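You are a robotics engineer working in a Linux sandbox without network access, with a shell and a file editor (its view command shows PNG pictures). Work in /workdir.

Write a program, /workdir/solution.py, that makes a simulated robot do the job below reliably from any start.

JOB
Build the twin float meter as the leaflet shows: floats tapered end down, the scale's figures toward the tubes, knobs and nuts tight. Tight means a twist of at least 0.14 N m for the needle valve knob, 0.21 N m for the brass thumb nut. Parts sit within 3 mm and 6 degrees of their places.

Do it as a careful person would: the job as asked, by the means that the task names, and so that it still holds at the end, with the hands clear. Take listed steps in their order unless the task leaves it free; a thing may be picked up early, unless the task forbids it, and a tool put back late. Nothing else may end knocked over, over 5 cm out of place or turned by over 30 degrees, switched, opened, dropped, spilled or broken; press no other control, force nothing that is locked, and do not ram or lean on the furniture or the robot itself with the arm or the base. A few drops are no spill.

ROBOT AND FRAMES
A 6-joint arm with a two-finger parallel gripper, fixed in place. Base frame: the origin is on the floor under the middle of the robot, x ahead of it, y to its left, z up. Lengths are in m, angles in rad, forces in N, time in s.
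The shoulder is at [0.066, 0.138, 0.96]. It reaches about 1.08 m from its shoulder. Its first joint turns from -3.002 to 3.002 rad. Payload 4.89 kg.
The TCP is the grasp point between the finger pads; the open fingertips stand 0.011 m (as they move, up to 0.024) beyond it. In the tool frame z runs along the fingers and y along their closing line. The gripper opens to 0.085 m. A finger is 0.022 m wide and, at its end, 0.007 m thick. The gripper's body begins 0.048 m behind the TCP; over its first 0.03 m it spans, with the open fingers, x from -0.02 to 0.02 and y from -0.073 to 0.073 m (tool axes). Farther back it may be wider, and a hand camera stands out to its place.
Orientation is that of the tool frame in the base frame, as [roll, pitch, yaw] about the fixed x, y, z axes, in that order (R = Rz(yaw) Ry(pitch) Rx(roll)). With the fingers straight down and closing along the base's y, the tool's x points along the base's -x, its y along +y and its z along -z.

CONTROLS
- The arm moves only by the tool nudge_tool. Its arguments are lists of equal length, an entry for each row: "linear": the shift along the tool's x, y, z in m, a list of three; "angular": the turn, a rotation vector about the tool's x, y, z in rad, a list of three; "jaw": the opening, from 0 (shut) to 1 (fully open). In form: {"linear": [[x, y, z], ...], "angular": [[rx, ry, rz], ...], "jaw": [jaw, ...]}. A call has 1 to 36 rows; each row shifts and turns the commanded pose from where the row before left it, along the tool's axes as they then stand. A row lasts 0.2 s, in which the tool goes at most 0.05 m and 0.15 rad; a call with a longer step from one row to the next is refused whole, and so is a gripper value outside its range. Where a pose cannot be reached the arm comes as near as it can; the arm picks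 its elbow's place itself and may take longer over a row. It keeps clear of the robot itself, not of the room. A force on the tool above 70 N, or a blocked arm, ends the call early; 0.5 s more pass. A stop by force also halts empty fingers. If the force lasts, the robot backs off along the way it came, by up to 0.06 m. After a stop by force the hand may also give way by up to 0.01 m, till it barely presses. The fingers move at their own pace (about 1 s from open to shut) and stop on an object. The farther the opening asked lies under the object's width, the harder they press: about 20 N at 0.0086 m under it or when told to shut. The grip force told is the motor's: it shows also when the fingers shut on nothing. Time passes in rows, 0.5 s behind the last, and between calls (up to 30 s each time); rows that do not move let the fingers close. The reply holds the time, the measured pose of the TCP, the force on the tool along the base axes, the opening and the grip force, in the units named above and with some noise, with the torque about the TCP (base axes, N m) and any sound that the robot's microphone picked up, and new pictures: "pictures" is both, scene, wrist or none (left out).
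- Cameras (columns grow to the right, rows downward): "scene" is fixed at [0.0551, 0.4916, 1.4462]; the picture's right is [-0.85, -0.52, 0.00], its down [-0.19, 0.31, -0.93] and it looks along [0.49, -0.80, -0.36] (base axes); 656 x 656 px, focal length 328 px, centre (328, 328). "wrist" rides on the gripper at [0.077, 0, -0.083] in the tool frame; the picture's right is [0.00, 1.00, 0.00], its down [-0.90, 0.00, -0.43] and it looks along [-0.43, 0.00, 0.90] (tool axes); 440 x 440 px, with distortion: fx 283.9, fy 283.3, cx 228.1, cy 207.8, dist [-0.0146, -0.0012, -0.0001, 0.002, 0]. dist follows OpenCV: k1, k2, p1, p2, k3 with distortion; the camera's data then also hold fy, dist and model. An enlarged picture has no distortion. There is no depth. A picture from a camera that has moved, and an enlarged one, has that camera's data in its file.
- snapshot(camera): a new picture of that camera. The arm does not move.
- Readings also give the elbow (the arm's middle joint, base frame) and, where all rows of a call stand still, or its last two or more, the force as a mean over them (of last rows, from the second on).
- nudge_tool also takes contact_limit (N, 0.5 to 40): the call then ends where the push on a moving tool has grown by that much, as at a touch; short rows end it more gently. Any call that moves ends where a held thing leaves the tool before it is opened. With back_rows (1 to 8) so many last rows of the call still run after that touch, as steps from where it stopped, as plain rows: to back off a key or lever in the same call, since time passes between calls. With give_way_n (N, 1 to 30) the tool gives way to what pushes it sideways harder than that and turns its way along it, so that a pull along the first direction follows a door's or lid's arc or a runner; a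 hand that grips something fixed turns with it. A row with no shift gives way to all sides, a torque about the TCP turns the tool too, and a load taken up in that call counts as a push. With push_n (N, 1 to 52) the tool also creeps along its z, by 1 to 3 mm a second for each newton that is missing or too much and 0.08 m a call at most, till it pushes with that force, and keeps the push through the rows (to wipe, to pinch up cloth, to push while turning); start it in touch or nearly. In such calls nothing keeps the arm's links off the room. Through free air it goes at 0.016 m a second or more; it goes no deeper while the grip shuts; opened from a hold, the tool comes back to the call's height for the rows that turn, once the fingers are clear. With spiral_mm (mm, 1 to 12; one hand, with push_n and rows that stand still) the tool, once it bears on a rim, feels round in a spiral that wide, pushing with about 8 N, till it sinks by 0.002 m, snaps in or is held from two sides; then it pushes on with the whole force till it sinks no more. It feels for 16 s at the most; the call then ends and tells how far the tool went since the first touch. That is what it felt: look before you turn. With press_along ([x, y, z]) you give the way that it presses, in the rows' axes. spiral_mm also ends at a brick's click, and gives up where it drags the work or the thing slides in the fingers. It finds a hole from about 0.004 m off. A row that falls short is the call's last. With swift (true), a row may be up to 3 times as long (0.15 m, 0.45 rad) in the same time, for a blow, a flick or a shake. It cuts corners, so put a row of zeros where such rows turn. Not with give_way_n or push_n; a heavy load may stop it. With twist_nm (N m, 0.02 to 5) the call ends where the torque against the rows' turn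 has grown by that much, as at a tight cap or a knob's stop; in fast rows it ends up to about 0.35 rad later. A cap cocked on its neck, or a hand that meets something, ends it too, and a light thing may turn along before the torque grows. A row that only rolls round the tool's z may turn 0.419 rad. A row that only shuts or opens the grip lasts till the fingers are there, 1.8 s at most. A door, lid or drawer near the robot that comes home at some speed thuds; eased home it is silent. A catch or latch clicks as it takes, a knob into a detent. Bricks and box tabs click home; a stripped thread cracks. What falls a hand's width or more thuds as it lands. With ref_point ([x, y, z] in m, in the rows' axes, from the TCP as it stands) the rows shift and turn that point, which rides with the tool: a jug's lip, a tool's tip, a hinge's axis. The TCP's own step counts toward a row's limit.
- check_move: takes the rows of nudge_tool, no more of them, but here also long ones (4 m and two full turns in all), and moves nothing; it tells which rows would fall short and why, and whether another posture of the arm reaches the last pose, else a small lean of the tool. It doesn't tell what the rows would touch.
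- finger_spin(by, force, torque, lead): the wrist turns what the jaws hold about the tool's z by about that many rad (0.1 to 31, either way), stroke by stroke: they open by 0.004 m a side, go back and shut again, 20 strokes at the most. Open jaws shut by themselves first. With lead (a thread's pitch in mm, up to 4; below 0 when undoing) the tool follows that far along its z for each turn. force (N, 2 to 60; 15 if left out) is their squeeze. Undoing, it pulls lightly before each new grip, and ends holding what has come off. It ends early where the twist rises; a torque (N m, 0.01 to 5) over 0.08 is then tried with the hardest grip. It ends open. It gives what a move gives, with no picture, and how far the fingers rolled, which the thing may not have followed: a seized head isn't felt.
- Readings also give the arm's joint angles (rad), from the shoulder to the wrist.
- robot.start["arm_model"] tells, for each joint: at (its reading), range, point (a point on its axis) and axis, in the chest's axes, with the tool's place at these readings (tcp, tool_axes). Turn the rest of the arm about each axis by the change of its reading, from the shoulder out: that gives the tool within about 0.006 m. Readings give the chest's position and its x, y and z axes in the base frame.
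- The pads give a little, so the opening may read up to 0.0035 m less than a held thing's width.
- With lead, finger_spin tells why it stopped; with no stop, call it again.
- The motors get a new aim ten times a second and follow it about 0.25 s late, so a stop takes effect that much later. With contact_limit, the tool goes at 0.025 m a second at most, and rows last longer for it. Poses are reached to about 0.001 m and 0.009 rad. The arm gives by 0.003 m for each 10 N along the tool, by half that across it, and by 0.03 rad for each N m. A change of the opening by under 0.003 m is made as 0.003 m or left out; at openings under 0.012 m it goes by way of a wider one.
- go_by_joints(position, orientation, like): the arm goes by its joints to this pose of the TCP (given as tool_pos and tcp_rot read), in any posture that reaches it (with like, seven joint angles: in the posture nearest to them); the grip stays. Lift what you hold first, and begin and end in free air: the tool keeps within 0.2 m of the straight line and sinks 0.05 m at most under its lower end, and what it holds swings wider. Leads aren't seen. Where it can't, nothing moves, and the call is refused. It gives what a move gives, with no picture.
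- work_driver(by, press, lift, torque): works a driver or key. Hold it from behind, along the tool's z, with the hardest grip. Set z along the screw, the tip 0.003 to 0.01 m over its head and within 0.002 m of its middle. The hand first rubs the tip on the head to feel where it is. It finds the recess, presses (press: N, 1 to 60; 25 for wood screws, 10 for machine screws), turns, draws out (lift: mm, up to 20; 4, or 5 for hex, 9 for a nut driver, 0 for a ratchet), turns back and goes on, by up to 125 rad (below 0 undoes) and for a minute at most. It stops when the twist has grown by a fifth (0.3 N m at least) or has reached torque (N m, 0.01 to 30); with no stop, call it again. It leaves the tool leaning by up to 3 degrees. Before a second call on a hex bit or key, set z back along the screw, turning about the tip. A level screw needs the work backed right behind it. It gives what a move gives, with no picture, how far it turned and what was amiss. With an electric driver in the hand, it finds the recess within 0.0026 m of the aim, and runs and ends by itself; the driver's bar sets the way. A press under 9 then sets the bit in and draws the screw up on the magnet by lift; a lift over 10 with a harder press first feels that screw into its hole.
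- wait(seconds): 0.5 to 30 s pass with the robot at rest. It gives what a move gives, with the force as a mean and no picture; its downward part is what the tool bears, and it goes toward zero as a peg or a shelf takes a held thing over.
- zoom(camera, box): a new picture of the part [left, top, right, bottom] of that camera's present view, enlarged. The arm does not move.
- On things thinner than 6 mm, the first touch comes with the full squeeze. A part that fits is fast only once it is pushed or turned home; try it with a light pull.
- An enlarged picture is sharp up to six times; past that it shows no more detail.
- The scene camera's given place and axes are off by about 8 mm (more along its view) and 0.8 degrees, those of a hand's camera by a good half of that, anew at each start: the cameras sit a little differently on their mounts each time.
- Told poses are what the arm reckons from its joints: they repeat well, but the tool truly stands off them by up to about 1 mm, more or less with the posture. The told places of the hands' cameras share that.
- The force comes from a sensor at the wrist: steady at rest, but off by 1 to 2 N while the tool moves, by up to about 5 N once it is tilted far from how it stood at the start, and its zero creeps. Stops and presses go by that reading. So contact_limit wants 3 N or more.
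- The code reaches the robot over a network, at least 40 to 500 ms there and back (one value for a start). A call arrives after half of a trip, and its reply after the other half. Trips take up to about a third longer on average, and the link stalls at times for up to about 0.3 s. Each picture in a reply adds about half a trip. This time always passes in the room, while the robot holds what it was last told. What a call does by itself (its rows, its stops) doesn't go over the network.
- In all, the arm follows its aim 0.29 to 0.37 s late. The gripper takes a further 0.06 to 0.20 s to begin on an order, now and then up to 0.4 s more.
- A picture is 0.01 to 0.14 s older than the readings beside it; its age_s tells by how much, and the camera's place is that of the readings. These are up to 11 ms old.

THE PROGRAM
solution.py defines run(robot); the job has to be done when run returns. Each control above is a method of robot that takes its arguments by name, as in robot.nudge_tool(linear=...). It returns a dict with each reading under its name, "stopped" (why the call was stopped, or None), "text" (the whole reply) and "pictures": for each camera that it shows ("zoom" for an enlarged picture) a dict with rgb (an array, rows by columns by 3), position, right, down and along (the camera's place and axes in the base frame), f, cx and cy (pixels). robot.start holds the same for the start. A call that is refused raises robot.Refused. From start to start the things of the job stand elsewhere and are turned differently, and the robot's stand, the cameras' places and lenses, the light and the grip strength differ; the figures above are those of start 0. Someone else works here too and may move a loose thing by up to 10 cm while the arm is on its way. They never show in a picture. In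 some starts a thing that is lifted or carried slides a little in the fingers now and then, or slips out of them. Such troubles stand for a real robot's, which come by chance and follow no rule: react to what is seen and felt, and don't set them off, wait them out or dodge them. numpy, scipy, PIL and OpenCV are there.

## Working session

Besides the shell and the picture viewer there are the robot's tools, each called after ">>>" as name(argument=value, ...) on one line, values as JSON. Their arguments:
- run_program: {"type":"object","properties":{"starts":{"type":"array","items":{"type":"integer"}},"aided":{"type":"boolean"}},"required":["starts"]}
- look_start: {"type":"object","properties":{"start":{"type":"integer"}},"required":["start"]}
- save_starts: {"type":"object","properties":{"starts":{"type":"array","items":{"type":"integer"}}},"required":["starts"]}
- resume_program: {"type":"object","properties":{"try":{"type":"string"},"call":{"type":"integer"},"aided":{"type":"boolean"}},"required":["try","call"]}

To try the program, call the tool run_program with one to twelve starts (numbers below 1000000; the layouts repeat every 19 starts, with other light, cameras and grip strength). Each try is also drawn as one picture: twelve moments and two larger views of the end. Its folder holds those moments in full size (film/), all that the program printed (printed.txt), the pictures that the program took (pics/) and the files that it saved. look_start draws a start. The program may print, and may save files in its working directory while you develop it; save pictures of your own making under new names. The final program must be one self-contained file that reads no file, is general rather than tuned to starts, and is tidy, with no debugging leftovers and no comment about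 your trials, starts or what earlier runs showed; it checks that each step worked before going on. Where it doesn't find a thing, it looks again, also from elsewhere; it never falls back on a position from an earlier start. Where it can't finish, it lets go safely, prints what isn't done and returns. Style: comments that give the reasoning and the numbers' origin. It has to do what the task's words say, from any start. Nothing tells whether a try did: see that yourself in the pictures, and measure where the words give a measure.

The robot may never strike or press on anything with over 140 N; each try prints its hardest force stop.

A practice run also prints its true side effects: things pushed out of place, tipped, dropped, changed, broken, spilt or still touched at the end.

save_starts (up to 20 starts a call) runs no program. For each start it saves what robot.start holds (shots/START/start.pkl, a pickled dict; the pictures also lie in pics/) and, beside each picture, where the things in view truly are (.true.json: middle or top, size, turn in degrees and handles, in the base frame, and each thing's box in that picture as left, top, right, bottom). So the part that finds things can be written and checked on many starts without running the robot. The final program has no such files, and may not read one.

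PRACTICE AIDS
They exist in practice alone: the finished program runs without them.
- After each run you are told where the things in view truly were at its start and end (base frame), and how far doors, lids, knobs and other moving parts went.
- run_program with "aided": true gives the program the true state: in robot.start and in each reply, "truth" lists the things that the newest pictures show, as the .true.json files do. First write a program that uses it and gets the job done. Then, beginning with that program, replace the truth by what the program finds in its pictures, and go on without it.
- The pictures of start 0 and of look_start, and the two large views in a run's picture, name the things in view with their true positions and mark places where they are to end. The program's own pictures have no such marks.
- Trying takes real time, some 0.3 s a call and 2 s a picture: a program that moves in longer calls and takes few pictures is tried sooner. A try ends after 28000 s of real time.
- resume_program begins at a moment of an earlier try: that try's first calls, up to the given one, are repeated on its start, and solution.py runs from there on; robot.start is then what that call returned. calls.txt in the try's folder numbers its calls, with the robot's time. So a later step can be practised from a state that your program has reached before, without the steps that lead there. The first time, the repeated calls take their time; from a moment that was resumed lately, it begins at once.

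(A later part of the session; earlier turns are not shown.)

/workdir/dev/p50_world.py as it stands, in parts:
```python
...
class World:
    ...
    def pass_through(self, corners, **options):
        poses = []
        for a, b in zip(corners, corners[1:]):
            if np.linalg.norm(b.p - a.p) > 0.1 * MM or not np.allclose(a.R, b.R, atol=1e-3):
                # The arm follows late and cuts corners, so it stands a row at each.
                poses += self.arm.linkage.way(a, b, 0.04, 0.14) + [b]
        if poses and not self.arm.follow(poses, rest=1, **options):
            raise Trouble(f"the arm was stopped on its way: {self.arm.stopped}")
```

```bash
cd /workdir; for s in 204 213; do echo "#### $s"; grep -vE "  lower|base \[|calib|found |mount |balance|guesses" runs/025_start$s/log.txt | sed -n '/=====/,$p' | cut -c1-190 | sed -E 's/the arm was stopped on its way: //; s/the commanded pose.*//' | awk '/feel/{n++; next} {if(n){print "   ("n" feels)"; n=0} print}' | head -150; done
```

```text
#### 204
   209  102 ===== scale plate 0
   209  102 plan seat 0.52 grip [-0.0, -4.6, 93.2] 10 slant 10
   217  104 hover scale plate q1.67 c0.83 s0.00 e0.83 n75 at [271.0, 71.0, 56.0] tilt 0 [-0.2, 0.1, 0.0]
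   222  107 shut 79.9 19.6 [ 0.4  0.8 -0.6]
   228  109 DROP scale plate from [76.0, -109.0, 126.0]
   229  110 HEARD ['heard: thud']
   231  111 TROUBLE dropped on purpose []
   242  117 inspect 2 ['scale plate q1.71 c0.99 s0.00 e0.73 n130 at [76.0, -144.0, 16.0] tilt 90']
   252  121 inspect 2 ['scale plate q1.78 c0.98 s0.00 e0.80 n166 at [75.0, -144.0, 16.0] tilt 90']
   252  121 FOUND ([75.0, -144.0, 16.0], 90) true [([74.0, -145.0, 16.0], 90, 18)]
   283  126 shove [-18.1, 8.5, 0.0] [-0.7, -0.2, -0.2] [-0.4 -0.3 -0.4]
   296  133 inspect 2 ['scale plate q1.64 c0.98 s0.00 e0.66 n181 at [57.0, -149.0, 2.0] tilt 90']
   296  133 FOUND ([57.0, -149.0, 2.0], 90) true [([55.0, -149.0, 2.0], 90, 11)]
   296  133 plan 3 8.52 grip [0.0, 14.9, 84.1] 70 slant 20
   312  137 hover scale plate q1.81 c0.99 s0.00 e0.82 n57 at [56.0, -148.0, 2.0] tilt 90 [0.2, 0.1, -0.0]
   318  140 touch down False [-0.1, 0.3, -2.7] 2.0 [ 0.2 -1.3  1.6]
   321  142 shut 79.9 20.3 [ 0.8 -0.8  0.6]
   330  145 inhand 0.59 52 0.91 False [-0.7, -1.3, 0.9] [ 0.1 -0.1 -0.2] gap 79.9
   (13 feels)
   409  198 slot end True [39.2, -2.3, 8.9] [ 2.7 -2.4  1.9]
   412  199 righted False [ 3.4 -1.7  1.9] [ 0.32  0.38 -0.13] [-0.7, -2.1, 9.4]
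   415  201 slot above 0.9
   428  208 inspect 2 ['scale plate q0.82 c0.84 s0.00 e0.20 n52 at [110.0, -69.0, 60.0] tilt 31']
   439  212 inspect 2 ['scale plate q0.43 c0.33 s0.00 e0.11 n101 at [173.0, -116.0, 20.0] tilt 72']
   574  316 inspect 2 ['scale plate q0.51 c0.47 s0.10 e0.14 n92 at [261.0, 315.0, 11.0] tilt 78']
   574  316 FOUND None true [([-1.0, -19.0, 76.0], 0, 180)]
   574  316 FAILED scale plate the scale plate wasn't found
   574  316 ===== splash guard 0
   574  316 plan seat 0.53 grip [0.0, 4.6, 93.2] 10 slant 10
   580  318 hover splash guard q1.48 c0.92 s0.00 e0.56 n74 at [267.0, 16.0, 56.0] tilt 0 [-0.2, -0.4, -0.0]
   586  321 shut 79.9 19.7 [ 0.4 -0.1  0.5]
   593  325 inhand 0.48 103 0.48 True [0.7, -0.7, -0.0] [0.1 0.4 0.3] gap 79.9
   597  326 DROP splash guard from [0.0, -18.0, 174.0]
   600  328 TROUBLE dropped on purpose []
   615  336 mounted 2 splash guard q0.79 c0.30 s0.00 e0.49 n165 at [0.0, -16.0, 76.0] tilt 3 [-0.3, 0.2, -0.1]
   621  340 inspect 2 ['splash guard q0.43 c0.99 s0.00 e0.82 n15 at [137.0, -108.0, 24.0] tilt 65', 'head block q0.00 c0.00 s0.00 e0.02 n14 at [-21.0, 2.0, 18.0] tilt 79']
   664  374 inspect 2 ['splash guard q1.45 c0.89 s0.00 e0.57 n220 at [137.0, -108.0, 12.0] tilt 86', 'head block q0.43 c0.00 s0.00 e0.43 n105 at [197.0, -86.0, 70.0] tilt 77']
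   664  374 FOUND ([137.0, -108.0, 12.0], 86) true [([136.0, -108.0, 13.0], 86, 66)]
   664  374 plan 0 4.27 grip [0.0, 9.7, 98.1] 50 slant 36
   676  376 hover splash guard q1.38 c0.94 s0.01 e0.44 n98 at [137.0, -109.0, 12.0] tilt 86 [-0.2, 0.6, 0.0]
   682  379 touch down True [-0.2, 0.2, -4.6] 1.7 [ 1.3  0.  -0.8]
   686  381 shut 79.9 19.6 [ 1.1  0.2 -1.5]
   695  384 inhand 0.73 93 0.73 True [0.2, -0.6, 0.5] [-0.1 -0.4  0. ] gap 79.9
   (8 feels)
   744  417 slot end False [40.0, 1.3, 10.0] [ 2.5 -2.1  1.6]
   746  418 righted True [ 1.8 -1.6  2.4] [ 0.26  0.24 -0.04] [-0.7, 2.3, 14.8]
   747  419 slot above 14.7
   754  423 inhand 0.75 93 0.75 True [-0.0, 0.0, 0.3] [-0.  -0.3 -0.1] gap 79.9
   (12 feels)
   826  472 slot end False [40.0, 1.8, 10.0] [ 2.3 -1.4  1.3]
   828  473 righted True [ 2.3 -0.4  6.2] [ 0.52  0.06 -0.01] [0.3, 2.5, 14.8]
   829  474 slot above 14.5
   836  478 inhand 0.35 93 0.75 False [2.2, -0.2, 2.5] [ 0.1 -0.  -0.1] gap 79.9
   838  480 inhand 0.75 94 0.75 True [0.2, 0.2, -0.0] [0. 0. 0.] gap 79.9
   (12 feels)
   909  529 slot end False [40.0, 1.8, 10.0] [ 2.3 -1.9  1.5]
   912  530 righted False [ 1.3 -2.1  1.8] [0.32 0.36 0.01] [1.0, 2.4, 10.2]
   915  532 slot above 0.3
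   927  539 inspect 2 ['splash guard q1.55 c0.93 s0.00 e0.63 n167 at [272.0, 71.0, 56.0] tilt 1', 'head block q0.34 c0.00 s0.00 e0.34 n120 at [261.0, 192.0, 68.0] tilt 76']
   927  539 FOUND ([272.0, 72.0, 56.0], 1) true [([270.0, 71.0, 56.0], 0, 176)]
   927  539 plan seat 0.53 grip [0.0, 4.6, 93.2] 10 slant 11
   937  541 hover splash guard q1.55 c0.93 s0.00 e0.63 n74 at [272.0, 72.0, 56.0] tilt 1 [0.3, -0.5, -0.0]
   943  544 shut 79.9 19.8 [ 0.5 -0.3  1.1]
   950  548 inhand 0.48 103 0.48 True [0.5, -0.8, 0.1] [ 0.1  0.1 -0. ] gap 79.9
   (25 feels)
  1104  654 inhand 0.1 104 0.57 False [7.3, -0.6, 7.4] [-0.1  4.7 -0.1] gap 79.9
  1107  656 inhand 0.58 109 0.58 True [-0.2, 0.2, 0.0] [-0.1 -0.1  0.1] gap 79.9
  1114  658 TROUBLE stopped in row 2: the force on the tool changed by as much as was asked; 
  1119  661 inhand 0.59 109 0.59 True [-0.4, -0.1, -0.1] [-0.   0.1 -0.1] gap 79.9
   (14 feels)
  1204  718 slot end False [39.7, 2.3, 10.1] [ 0.2 -0.3 -0.1]
  1206  719 righted True [ 0.  -0.7  0.7] [ 0.07 -0.01  0.  ] [0.5, 2.2, 14.4]
  1208  720 slot above 14.3
  1215  724 inhand 0.59 109 0.59 True [0.2, 0.1, -0.0] [ 0.   0.1 -0.1] gap 79.9
   (14 feels)
  1299  781 slot end False [40.0, 2.4, 10.0] [ 0.4 -0.2 -0.4]
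  1301  782 righted True [ 0.2 -0.6  0.2] [ 0.13 -0.01  0.01] [-0.5, 3.0, 14.2]
  1302  783 slot above 14.2
  1309  787 inhand 0.64 109 0.64 True [0.1, -0.2, -0.0] [-0.  0.  0.] gap 79.9
  1314  788 STOPPED stopped in row 13: the held thing left the tool; 
  1324  794 inspect 2 ['splash guard q0.11 c0.02 s0.00 e0.10 n105 at [279.0, 6.0, 114.0] tilt 90', 'head block q0.37 c0.00 s0.00 e0.37 n66 at [273.0, 181.0, 67.0] tilt 72']
  1368  828 inspect 2 ['splash guard q1.54 c0.94 s0.01 e0.60 n190 at [146.0, -25.0, 27.0] tilt 83', 'head block q0.76 c0.00 s0.00 e0.76 n110 at [228.0, -58.0, 15.0] tilt 3']
  1368  828 FOUND ([146.0, -25.0, 27.0], 83) true [([144.0, -25.0, 28.0], 83, 112)]
  1368  828 plan 0 4.81 grip [0.0, 8.2, 62.8] 60 slant 23
  1383  830 hover splash guard q1.44 c0.91 s0.04 e0.57 n92 at [146.0, -25.0, 27.0] tilt 83 [-0.1, -0.1, -0.0]
  1390  833 touch down True [-0.5, 0.4, -4.7] 1.9 [-0.1  0.1  1.6]
  1394  835 shut 79.9 19.8 [ 0.  -0.1  0.9]
  1402  838 inhand 0.5 51 0.5 True [-0.1, -0.3, -0.0] [-0.   0.   0.1] gap 79.9
   (2 feels)
  1420  847 slot end False [40.0, 0.4, 10.0] [ 2.6 -2.2  1.9]
  1422  848 righted True [ 2.2 -1.8  2.2] [ 0.28  0.28 -0.07] [0.1, 1.2, 14.3]
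  1423  849 slot above 14.1
  1428  852 inhand 0.46 51 0.66 False [-1.3, -0.3, 0.6] [ 0.  -1.3 -0. ] gap 79.9
   (12 feels)
  1499  901 slot end False [40.0, 1.8, 10.0] [ 1.8 -0.7  1.6]
  1501  902 righted True [ 1.3 -1.   6.8] [0.43 0.14 0.  ] [0.5, 2.4, 15.1]
  1502  903 slot above 14.5
  1507  906 inhand 0.47 51 0.47 True [-0.1, -0.2, -0.1] [ 0.   0.  -0.1] gap 79.9
   (8 feels)
  1557  939 slot end False [40.0, 1.3, 10.0] [ 2.4 -1.4  1.7]
  1559  940 righted True [ 3.1 -1.6  5.5] [ 0.38  0.12 -0.07] [0.7, 2.1, 14.9]
  1560  941 slot above 14.6
  1565  944 inhand 0.51 51 0.51 True [0.1, -0.1, -0.0] [ 0.   0.  -0.3] gap 79.9
   (8 feels)
  1614  977 slot end False [40.0, 1.3, 10.0] [ 2.2 -1.   1.6]
  1616  978 righted True [ 1.6 -1.   4.6] [ 0.34  0.25 -0.06] [0.3, 2.5, 14.4]
  1617  979 slot above 14.4
  1622  982 inhand 0.45 51 0.45 True [-0.1, -0.0, 0.1] [-0.  -0.1  0. ] gap 79.9
   (8 feels)
  1672 1015 slot end False [39.9, 1.6, 9.9] [ 1.9 -0.6  1.2]
  1674 1016 righted True [ 2.2 -0.8  4.3] [ 0.35  0.14 -0.06] [0.1, 2.3, 14.6]
  1675 1017 slot above 14.7
  1677 1018 TROUBLE it doesn't go into its place []
  1682 1021 inhand 0.5 51 0.5 True [0.1, -0.0, -0.0] [-0.   0.   0.1] gap 79.9
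  1690 1025 touch above the rim 12.7
  1695 1028 inhand 0.18 51 0.44 False [5.3, 0.1, 3.1] [-0.  0.  0.] gap 79.9
  1697 1030 inhand 0.49 55 0.54 False [1.4, 0.2, 1.1] [-0.  -0.1 -0. ] gap 79.9
   (2 feels)
  1716 1039 slot end False [40.0, 0.4, 10.0] [ 3.  -1.9  1.1]
  1718 1040 righted True [ 2.2 -0.9  3.1] [ 0.29  0.27 -0.07] [-0.4, 1.7, 14.0]
  1720 1041 slot above 13.9
  1725 1044 inhand 0.52 58 0.52 True [0.1, -0.2, 0.0] [ 0.   0.1 -0. ] gap 79.9
   (4 feels)
  1752 1061 slot end False [39.8, 1.1, 9.7] [ 1.3 -1.   1.3]
  1754 1062 righted True [ 2.5 -2.   4.7] [ 0.28  0.14 -0.09] [0.0, 1.5, 14.9]
  1755 1063 slot above 15.1
  1760 1066 inhand 0.53 58 0.53 True [0.5, -0.0, -0.0] [0.  0.1 0. ] gap 79.9
   (2 feels)
  1778 1075 slot end False [39.7, 0.8, 9.9] [ 1.9 -0.7  1.3]
  1780 1076 righted True [ 2.4 -1.4  5.9] [ 0.34  0.08 -0.05] [0.4, 1.6, 14.9]
  1781 1077 slot above 15.3
  1788 1079 STOPPED stopped in row 27: the held thing left the tool; 
  1802 1085 inspect 2 ['splash guard q1.27 c0.92 s0.01 e0.37 n188 at [1.0, -119.0, 2.0] tilt 90', 'head block q0.24 c0.00 s0.00 e0.24 n78 at [133.0, -158.0, 22.0] tilt 107']
  1816 1089 inspect 2 ['splash guard q1.24 c0.93 s0.01 e0.33 n203 at [1.0, -118.0, 2.0] tilt 90', 'head block q0.00 c0.00 s0.00 e0.00 n1 at [1.0, -12.0, 53.0] tilt 66']
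  1824 1091 inspect 3 ['splash guard q1.35 c0.93 s0.01 e0.43 n295 at [1.0, -118.0, 2.0] tilt 90', 'head block q0.00 c0.00 s0.00 e0.00 n1 at [1.0, -12.0, 64.0] tilt 68']
  1824 1091 FOUND ([0.0, -119.0, 2.0], 90) true [([-1.0, -120.0, 2.0], 90, 83)]
  1867 1096 shove [-48.3, -12.9, 0.0] [-3.0, -5.6, -0.1] [-0.3  0.6 -0.4]
  1879 1103 inspect 2 ['splash guard q1.19 c0.92 s0.02 e0.30 n203 at [-35.0, -127.0, 2.0] tilt 90', 'head block q0.00 c0.00 s0.00 e0.00 n1 at [-42.0, -23.0, 65.0] tilt 64']
  1890 1105 inspect 3 ['splash guard q1.30 c0.92 s0.02 e0.40 n295 at [-35.0, -127.0, 2.0] tilt 90', 'head block q0.00 c0.00 s0.00 e0.00 n1 at [-35.0, -20.0, 62.0] tilt 59']
  1890 1105 FOUND ([-35.0, -128.0, 2.0], 90) true [([-36.0, -129.0, 2.0], 90, 84)]
  1890 1105 plan 4 7.46 grip [0.0, 13.5, 25.0] 90 slant 0
  1905 1107 hover splash guard q1.42 c0.83 s0.00 e0.59 n98 at [-35.0, -128.0, 2.0] tilt 90 [-0.2, 0.5, -0.0]
  1912 1110 touch down True [0.3, -0.5, -4.4] 2.1 [-0.1  0.7  0.5]
  1915 1112 shut 79.9 19.9 [-0.5  1.  -0.1]
  1919 1115 inhand 0.58 47 0.81 False [-1.8, 0.5, 2.8] [ 0.  -4.5 -0.3] gap 79.9
  1924 1118 inhand 0.78 47 0.78 True [0.2, -0.1, 0.1] [-0.  -0.1  0.1] gap 79.9
   (1 feels)
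  1941 1128 inspect 2 ['splash guard q1.20 c0.92 s0.02 e0.31 n203 at [21.0, -159.0, 2.0] tilt 90', 'head block q0.33 c0.00 s0.00 e0.69 n31 at [20.0, -262.0, 29.0] tilt 102']
  1952 1130 inspect 3 ['splash guard q1.27 c0.93 s0.01 e0.36 n295 at [21.0, -159.0, 2.0] tilt 90', 'head block q0.00 c0.00 s0.00 e0.00 n1 at [22.0, -52.0, 63.0] tilt 61']
  1952 1130 FOUND ([21.0, -159.0, 2.0], 90) true [([20.0, -161.0, 2.0], 90, 90)]
#### 213
   260  114 ===== scale plate 0
   260  114 plan seat 0.52 grip [-0.0, -4.6, 93.2] 10 slant 10
   269  116 hover scale plate q1.62 c0.86 s0.00 e0.76 n75 at [277.0, 16.0, 56.0] tilt 0 [0.2, -0.1, -0.0]
   276  119 shut 79.9 26.4 [-0.6  0.3  0.6]
   288  123 inhand 0.88 85 0.88 True [0.4, 0.3, 0.0] [-0.1  0.2 -0.2] gap 79.9
   290  124 DROP scale plate from [-60.0, -160.0, 131.0]
   292  125 HEARD ['heard: thud']
   294  126 TROUBLE dropped on purpose []
   306  132 inspect 2 ['scale plate q0.08 c0.38 s0.00 e0.16 n10 at [-181.0, -239.0, 2.0] tilt 90']
   354  166 inspect 2 []
   362  170 inspect 2 ['scale plate q0.84 c0.91 s0.33 e0.26 n172 at [100.0, -159.0, 53.0] tilt 174']
   369  172 inspect 3 ['scale plate q1.44 c0.89 s0.00 e0.55 n233 at [96.0, -155.0, 46.0] tilt 82']
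   369  172 FOUND ([96.0, -155.0, 46.0], 82) true [([97.0, -155.0, 47.0], 82, -8)]
   395  178 shove [-49.8, 4.5, 0.0] [0.1, -0.6, 0.3] [-0.1 -0.8  0. ]
   408  185 inspect 2 ['scale plate q1.00 c0.84 s0.12 e0.32 n181 at [59.0, -158.0, 44.0] tilt 4']
   414  187 inspect 3 ['scale plate q1.44 c0.86 s0.00 e0.58 n253 at [55.0, -155.0, 40.0] tilt 90']
   414  187 FOUND ([55.0, -155.0, 40.0], 90) true [([56.0, -155.0, 40.0], 90, 94)]
   436  193 shove [-14.1, 14.2, 0.0] [0.3, -0.5, 0.6] [-0.7 -2.1 -0.3]
   450  200 inspect 2 ['scale plate q1.43 c0.91 s0.00 e0.52 n216 at [52.0, -110.0, 2.0] tilt 90']
   460  204 inspect 2 ['scale plate q1.48 c0.93 s0.00 e0.55 n216 at [52.0, -110.0, 2.0] tilt 90']
   460  204 FOUND ([52.0, -110.0, 2.0], 90) true [([52.0, -110.0, 2.0], 90, -87)]
   487  209 shove [-41.0, -28.6, 0.0] [-0.5, -0.9, 0.9] [-0.2 -1.4  3.6]
   500  216 inspect 2 ['scale plate q1.47 c0.93 s0.00 e0.55 n217 at [19.0, -135.0, 2.0] tilt 90']
   500  216 FOUND ([19.0, -135.0, 2.0], 90) true [([20.0, -134.0, 2.0], 90, -87)]
   500  216 plan 2 9.98 grip [0.0, 15.1, 88.0] 70 slant 20
   514  220 hover scale plate q1.72 c0.95 s0.00 e0.77 n75 at [19.0, -135.0, 2.0] tilt 90 [-0.0, 0.3, -0.0]
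   521  223 touch down True [0.0, -0.7, -3.4] 1.9 [0.  0.9 2.6]
   524  225 shut 79.9 26.6 [0.3 0.6 1.9]
   533  228 inhand 0.4 71 0.67 False [-0.7, -0.0, 0.9] [-0.1  0.3 -0.1] gap 79.9
   (2 feels)
   556  237 slot end True [40.2, 0.9, 9.3] [ 1.5 -4.  -3.4]
   559  238 righted False [ 0.  -4.6 -3.1] [ 0.   -0.17  0.43] [0.6, 1.0, 9.9]
   563  240 slot above 0.5
   577  247 inspect 2 ['scale plate q0.18 c0.01 s0.02 e0.19 n84 at [1.0, -2.0, 168.0] tilt 18']
   627  281 inspect 2 ['scale plate q0.88 c0.73 s0.01 e0.16 n124 at [-46.0, -27.0, 78.0] tilt 44']
   637  285 inspect 2 ['scale plate q0.07 c0.05 s0.11 e0.13 n64 at [18.0, -73.0, 114.0] tilt 90']
   746  359 inspect 2 ['scale plate q0.79 c0.87 s0.00 e0.27 n46 at [-69.0, -97.0, 63.0] tilt 27']
   757  363 inspect 2 ['scale plate q0.47 c0.75 s0.00 e0.15 n37 at [-157.0, 59.0, 29.0] tilt 83']
   757  363 FOUND None true [([1.0, -18.0, 76.0], 0, 0)]
   757  363 FAILED scale plate the scale plate wasn't found
   757  363 ===== splash guard 0
   757  363 plan seat 0.52 grip [0.0, 4.6, 93.2] 10 slant 10
   777  365 hover splash guard q1.32 c0.91 s0.00 e0.42 n74 at [270.0, -40.0, 56.0] tilt 0 [-0.1, 0.1, -0.0]
   784  368 shut 79.9 26.6 [ 0.  -0.4  0.2]
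   790  371 inhand 0.23 106 0.57 False [0.6, 0.2, 3.8] [-0.1  0.4  0.1] gap 79.9
   794  373 DROP splash guard from [-60.0, -160.0, 26.0]
   798  375 TROUBLE dropped on purpose []
   810  381 inspect 2 ['splash guard q1.40 c0.90 s0.00 e0.52 n184 at [-59.0, -118.0, 7.0] tilt 82', 'head block q0.37 c0.00 s0.00 e0.62 n37 at [-62.0, -261.0, 33.0] tilt 100']
   821  385 inspect 2 ['splash guard q1.54 c0.91 s0.00 e0.64 n184 at [-59.0, -118.0, 8.0] tilt 82', 'head block q0.00 c0.00 s0.00 e0.00 n1 at [-59.0, -12.0, 62.0] tilt 59']
   821  385 FOUND ([-59.0, -119.0, 8.0], 82) true [([-59.0, -119.0, 9.0], 82, 0)]
   821  385 plan 0 5.22 grip [0.0, 9.5, 63.6] 60 slant 22
   832  387 hover splash guard q1.30 c0.91 s0.02 e0.42 n98 at [-59.0, -119.0, 8.0] tilt 82 [-0.6, 0.5, -0.0]
   839  390 touch down True [0.4, -0.2, -4.8] 1.9 [0.3 0.7 1. ]
   843  392 shut 79.9 26.3 [ 0.4  0.9 -0.3]
   852  396 inhand 0.48 57 0.48 True [-0.8, 0.0, 0.1] [-0.  -0.1  0.1] gap 79.9
   857  397 STOPPED stopped in row 13: the held thing left the tool; 
   857  397 TROUBLE stopped in row 13: the held thing left the tool; 
   871  404 inspect 2 ['splash guard q0.45 c0.18 s0.00 e0.27 n93 at [200.0, -1.0, 24.0] tilt 79', 'head block q0.37 c0.00 s0.00 e0.87 n38 at [277.0, -80.0, 19.0] tilt 17']
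   918  438 inspect 2 ['splash guard q1.21 c0.90 s0.00 e0.32 n255 at [177.0, -65.0, 20.0] tilt 86', 'head block q0.65 c0.42 s0.07 e0.31 n152 at [252.0, -90.0, 30.0] tilt 83']
   930  440 inspect 3 ['splash guard q1.38 c0.88 s0.00 e0.50 n377 at [178.0, -66.0, 19.0] tilt 82', 'head block q0.47 c0.29 s0.09 e0.27 n201 at [258.0, -99.0, 41.0] tilt 57']
   930  440 FOUND ([178.0, -66.0, 19.0], 82) true [([178.0, -67.0, 20.0], 82, 23)]
   930  440 plan 0 4.1 grip [0.0, 7.8, 101.7] 50 slant 32
   947  442 hover splash guard q1.39 c0.92 s0.00 e0.47 n101 at [178.0, -66.0, 19.0] tilt 82 [-0.4, 0.5, -0.0]
   954  445 touch down True [-0.7, 0.5, -4.8] 1.8 [ 0.1 -1.4 -0.9]
   959  447 shut 79.9 26.3 [ 0.3 -1.4 -1.6]
   968  450 inhand 0.7 92 0.7 True [0.3, 1.2, 0.6] [-0.2 -0.5  0.7] gap 79.9
   (4 feels)
  1000  467 slot end False [40.0, 0.9, 10.0] [ 0.6 -2.7 -2.3]
  1003  468 righted False [-0.1 -3.2 -2. ] [ 0.16 -0.06  0.26] [-0.5, 1.0, 9.4]
  1006  470 slot above 2.6
  1018  476 inspect 2 ['splash guard q1.41 c0.88 s0.00 e0.53 n167 at [277.0, 15.0, 56.0] tilt 0', 'head block q0.39 c0.00 s0.00 e0.76 n46 at [277.0, -80.0, 18.0] tilt 16']
  1018  476 FOUND ([278.0, 15.0, 56.0], 0) true [([277.0, 15.0, 56.0], 0, 172)]
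  1018  476 plan seat 0.52 grip [0.0, 4.6, 93.2] 10 slant 10
  1026  478 hover splash guard q1.20 c0.89 s0.00 e0.31 n74 at [277.0, 14.0, 56.0] tilt 0 [-0.2, 0.6, -0.0]
  1033  481 shut 79.9 26.6 [-0.2  0.1  2.3]
  1041  485 inhand 0.35 106 0.52 False [-0.5, -0.1, 4.0] [ 0.  -0.6 -0.1] gap 79.9
  1045  487 inhand 0.54 106 0.54 True [-0.1, -0.1, 0.1] [ 0.1 -0.1 -0. ] gap 79.9
  1053  489 TROUBLE stopped in row 2: the force on the tool changed by as much as was asked; 
  1058  492 inhand 0.57 106 0.57 True [0.2, 0.0, 0.0] [-0.  0.  0.] gap 79.9
   (4 feels)
  1090  509 slot end False [39.5, 0.5, 10.1] [ 0.3 -0.3 -1.2]
  1093  510 righted False [-0.6 -0.8 -0.7] [ 0.1  -0.08  0.05] [0.1, 0.6, 9.4]
  1097  512 slot above -0.4
  1110  519 inspect 2 ['splash guard q1.50 c0.90 s0.00 e0.60 n167 at [277.0, 15.0, 56.0] tilt 0', 'head block q0.00 c0.00 s0.00 e0.00 n1 at [273.0, -88.0, 12.0] tilt 0']
  1110  519 FOUND ([277.0, 15.0, 56.0], 0) true [([277.0, 15.0, 56.0], 0, 172)]
  1110  519 plan seat 0.52 grip [0.0, 4.6, 93.2] 10 slant 10
  1120  521 hover splash guard q1.30 c0.90 s0.00 e0.40 n74 at [276.0, 15.0, 56.0] tilt 0 [-0.2, 0.5, -0.0]
  1128  524 shut 79.9 26.9 [ 0.  -0.3  0.2]
  1136  528 inhand 0.57 106 0.57 True [-0.5, 0.1, -0.0] [-0.1 -0.  -0.2] gap 79.9
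  1144  530 TROUBLE stopped in row 2: the force on the tool changed by as much as was asked; 
  1149  533 inhand 0.56 106 0.56 True [-0.3, -0.0, 0.1] [-0.  -0.1 -0.1] gap 79.9
   (2 feels)
  1171  543 slot end False [39.9, 0.8, 10.2] [ 1.4 -0.9 -1.2]
  1174  544 righted False [ 0.3 -1.2 -0.6] [0.07 0.01 0.04] [0.0, 0.8, 10.9]
  1178  546 slot above -0.0
  1191  553 inspect 2 ['splash guard q1.50 c0.89 s0.00 e0.61 n167 at [276.0, 15.0, 56.0] tilt 1', 'head block q0.39 c0.00 s0.00 e0.68 n37 at [281.0, -82.0, 22.0] tilt 157']
  1191  553 FOUND ([277.0, 15.0, 56.0], 1) true [([277.0, 15.0, 56.0], 0, 172)]
  1191  553 plan seat 0.52 grip [0.0, 4.6, 93.2] 10 slant 10
  1201  555 hover splash guard q1.32 c0.90 s0.00 e0.43 n74 at [277.0, 15.0, 56.0] tilt 1 [-0.3, 0.1, -0.0]
  1208  558 shut 79.9 26.4 [-0.1 -0.9  0.3]
  1216  562 inhand 0.6 106 0.6 True [0.6, 0.2, 0.1] [-0.   0.1  0.1] gap 79.9
  1224  564 TROUBLE stopped in row 2: the force on the tool changed by as much as was asked; 
  1229  567 inhand 0.58 106 0.58 True [-0.5, 0.0, 0.1] [ 0.  -0.4  0. ] gap 79.9
   (4 feels)
  1262  584 slot end False [39.9, 1.0, 10.1] [ 0.1 -0.6 -1. ]
  1265  585 righted False [-0.2 -0.6 -1. ] [ 0.07 -0.03  0.04] [0.1, 1.4, 10.9]
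  1269  587 slot above -0.1
  1282  594 inspect 2 ['splash guard q1.52 c0.90 s0.00 e0.62 n167 at [276.0, 15.0, 56.0] tilt 1', 'head block q0.38 c0.00 s0.00 e0.38 n86 at [261.0, -73.0, 52.0] tilt 119']
  1282  594 FOUND ([277.0, 15.0, 56.0], 1) true [([277.0, 15.0, 56.0], 0, 173)]
  1282  594 plan seat 0.52 grip [0.0, 4.6, 93.2] 10 slant 11
  1292  596 hover splash guard q1.33 c0.90 s0.00 e0.44 n74 at [277.0, 15.0, 56.0] tilt 1 [-0.3, 0.1, -0.0]
  1299  599 shut 79.9 26.6 [-0.2 -0.5 -0.5]
  1307  603 inhand 0.52 106 0.52 True [0.2, 0.4, 0.1] [-0.  -0.  -0.1] gap 79.9
  1316  605 TROUBLE stopped in row 2: the force on the tool changed by as much as was asked; 
  1321  608 inhand 0.56 106 0.56 True [0.2, -0.2, 0.0] [0.1 0.1 0. ] gap 79.9
   (1 feels)
  1336  613 slot end False [39.7, 0.6, 10.0] [ 0.3 -0.1 -1.1]
  1338  614 righted True [-0.2 -0.6  0.5] [ 0.04 -0.09  0.03] [-0.5, 0.3, 14.8]
  1340  615 slot above 14.8
  1349  619 inhand 0.59 106 0.59 True [-0.5, -0.1, -0.0] [ 0. -0.  0.] gap 79.9
   (1 feels)
  1367  626 slot end False [40.2, 0.6, 10.2] [ 0.9 -0.8 -1.2]
  1370  627 righted False [-0.3 -1.1 -1. ] [ 0.01 -0.12  0.05] [0.4, 0.0, 10.6]
  1374  629 slot above -0.1
  1386  636 inspect 2 ['splash guard q1.48 c0.90 s0.00 e0.59 n167 at [277.0, 14.0, 56.0] tilt 0', 'head block q0.00 c0.00 s0.00 e0.00 n1 at [277.0, -92.0, 12.0] tilt 0']
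  1386  636 FOUND ([277.0, 15.0, 56.0], 0) true [([278.0, 15.0, 56.0], 0, 172)]
  1386  636 plan seat 0.52 grip [0.0, 4.6, 93.2] 10 slant 10
  1395  638 hover splash guard q1.31 c0.90 s0.00 e0.41 n74 at [277.0, 14.0, 56.0] tilt 0 [-0.4, 0.1, -0.0]
  1402  641 shut 79.9 27.0 [-0.2 -0.3  2.4]
  1411  645 inhand 0.56 106 0.56 True [-0.5, 0.3, 0.1] [-0.  -0.2 -0.1] gap 79.9
  1416  646 HEARD ['heard: thud']
  1416  646 STOPPED stopped in row 10: the held thing left the tool; 
  1416  646 TROUBLE stopped in row 10: the held thing left the tool; 
  1431  654 mounted 2 splash guard q0.46 c0.00 s0.00 e0.46 n165 at [0.0, -18.0, 76.0] tilt 0 [-0.1, -0.1, -0.2]
  1438  658 inspect 2 ['splash guard q1.29 c0.88 s0.01 e0.68 n61 at [-33.0, -107.0, 22.0] tilt 67', 'head block q0.21 c0.00 s0.00 e0.21 n65 at [-1.0, 66.0, 82.0] tilt 88']
  1452  662 inspect 2 ['splash guard q1.39 c0.92 s0.00 e0.48 n220 at [-33.0, -107.0, 20.0] tilt 67', 'head block q0.18 c0.00 s0.00 e0.45 n25 at [-26.0, -10.0, 68.0] tilt 77']
  1460  664 inspect 3 ['splash guard q1.38 c0.88 s0.00 e0.51 n318 at [-33.0, -106.0, 20.0] tilt 66', 'head block q0.00 c0.00 s0.00 e0.00 n1 at [-32.0, 4.0, 67.0] tilt 73']
  1460  664 FOUND ([-33.0, -107.0, 20.0], 66) true [([-33.0, -107.0, 22.0], 67, 180)]
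  1460  664 plan seat 2.93 grip [0.0, 7.8, 74.5] 60 slant 6
  1476  668 hover splash guard q1.37 c0.90 s0.01 e0.47 n98 at [-33.0, -107.0, 20.0] tilt 66 [-0.5, 0.4, 0.0]
  1483  671 touch down True [0.1, 0.2, -5.1] 2.1 [0.  0.5 0.1]
  1487  673 shut 79.9 26.2 [-0.2  0.6 -0.6]
  1494  677 inhand 0.39 77 0.67 False [0.3, 0.1, -1.9] [-0.   1.2  0.1] gap 79.9
  1502  679 TROUBLE stopped in row 2: the force on the tool changed by as much as was asked; 
  1507  682 inhand 0.68 73 0.68 True [-0.2, 0.1, 0.0] [-0. -0. -0.] gap 79.9
   (2 feels)
  1526  691 slot end False [40.0, 0.4, 10.0] [ 0.5 -3.8 -2.3]
  1529  692 righted False [-0.4 -4.5 -2.6] [ 0.09 -0.16  0.42] [0.4, 0.8, 9.4]
  1533  694 slot above 0.4
  1548  702 inspect 2 ['splash guard q1.51 c0.89 s0.00 e0.62 n167 at [277.0, 15.0, 56.0] tilt 0', 'head block q0.53 c0.00 s0.00 e0.53 n95 at [284.0, -75.0, 38.0] tilt 77']
```

```bash
cd /workdir; ls; ls dev | head -100; wc -l dev/p*.py; ls runs | tail -20
```

```text
data
dev
pics
runs
shots
solution.py
start0
base0.py
build.py
collect.py
data.py
ev.py
fitbase.py
fitparts.py
lib.py
lint.py
mkresume.py
mont.py
nut.sh
old
p10_geom.py
p20_models.py
p30_vision.py
p40_arm.py
p50_world.py
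p60_grips.py
p65_recognise.py
p70_eyes.py
p75_fixtures.py
p80_finder.py
p85_hands.py
p88_screwing.py
p90_job.py
sub.py
summ.py
t1.py
t10.py
t11.py
t12.py
t13.py
t14.py
t15.py
t16.py
t17.py
t18.py
t19.py
t2.py
t3.py
t4.py
t5.py
t6.py
t7.py
t8.py
t9.py
u1.py
u2.py
u3.py
u4.py
v1.py
v2.py
v3.py
v4.py
v5.py
v6.py
v7.py
vv.py
w1.py
w2.py
w3.py
w4.py
w5.py
x1.py
x2.py
x_common.py
x_dbg.py
x_drop.py
x_exam.py
x_exp.py
x_layout.py
x_nut.py
x_plates.py
x_set.py
x_short.py
x_state.py
x_undo.py
y1.py
y2.py
y3.py
y4.py
z1.py
z3.py
z4.py
z5.py
   274 dev/p10_geom.py
   221 dev/p20_models.py
   242 dev/p30_vision.py
   183 dev/p40_arm.py
   211 dev/p50_world.py
   188 dev/p60_grips.py
   334 dev/p65_recognise.py
    52 dev/p70_eyes.py
   102 dev/p75_fixtures.py
   288 dev/p80_finder.py
   332 dev/p85_hands.py
   160 dev/p88_screwing.py
   173 dev/p90_job.py
  2760 total
022_start126
022_start127
023_start1007
023_start1010
023_start1011
023_start1012
023_start1013
023_start1015
024_start1016
024_start1017
024_start1018
024_start1020
024_start1021
024_start1022
025_start204
025_start208
025_start213
025_start216
025_start222
025_start226
```

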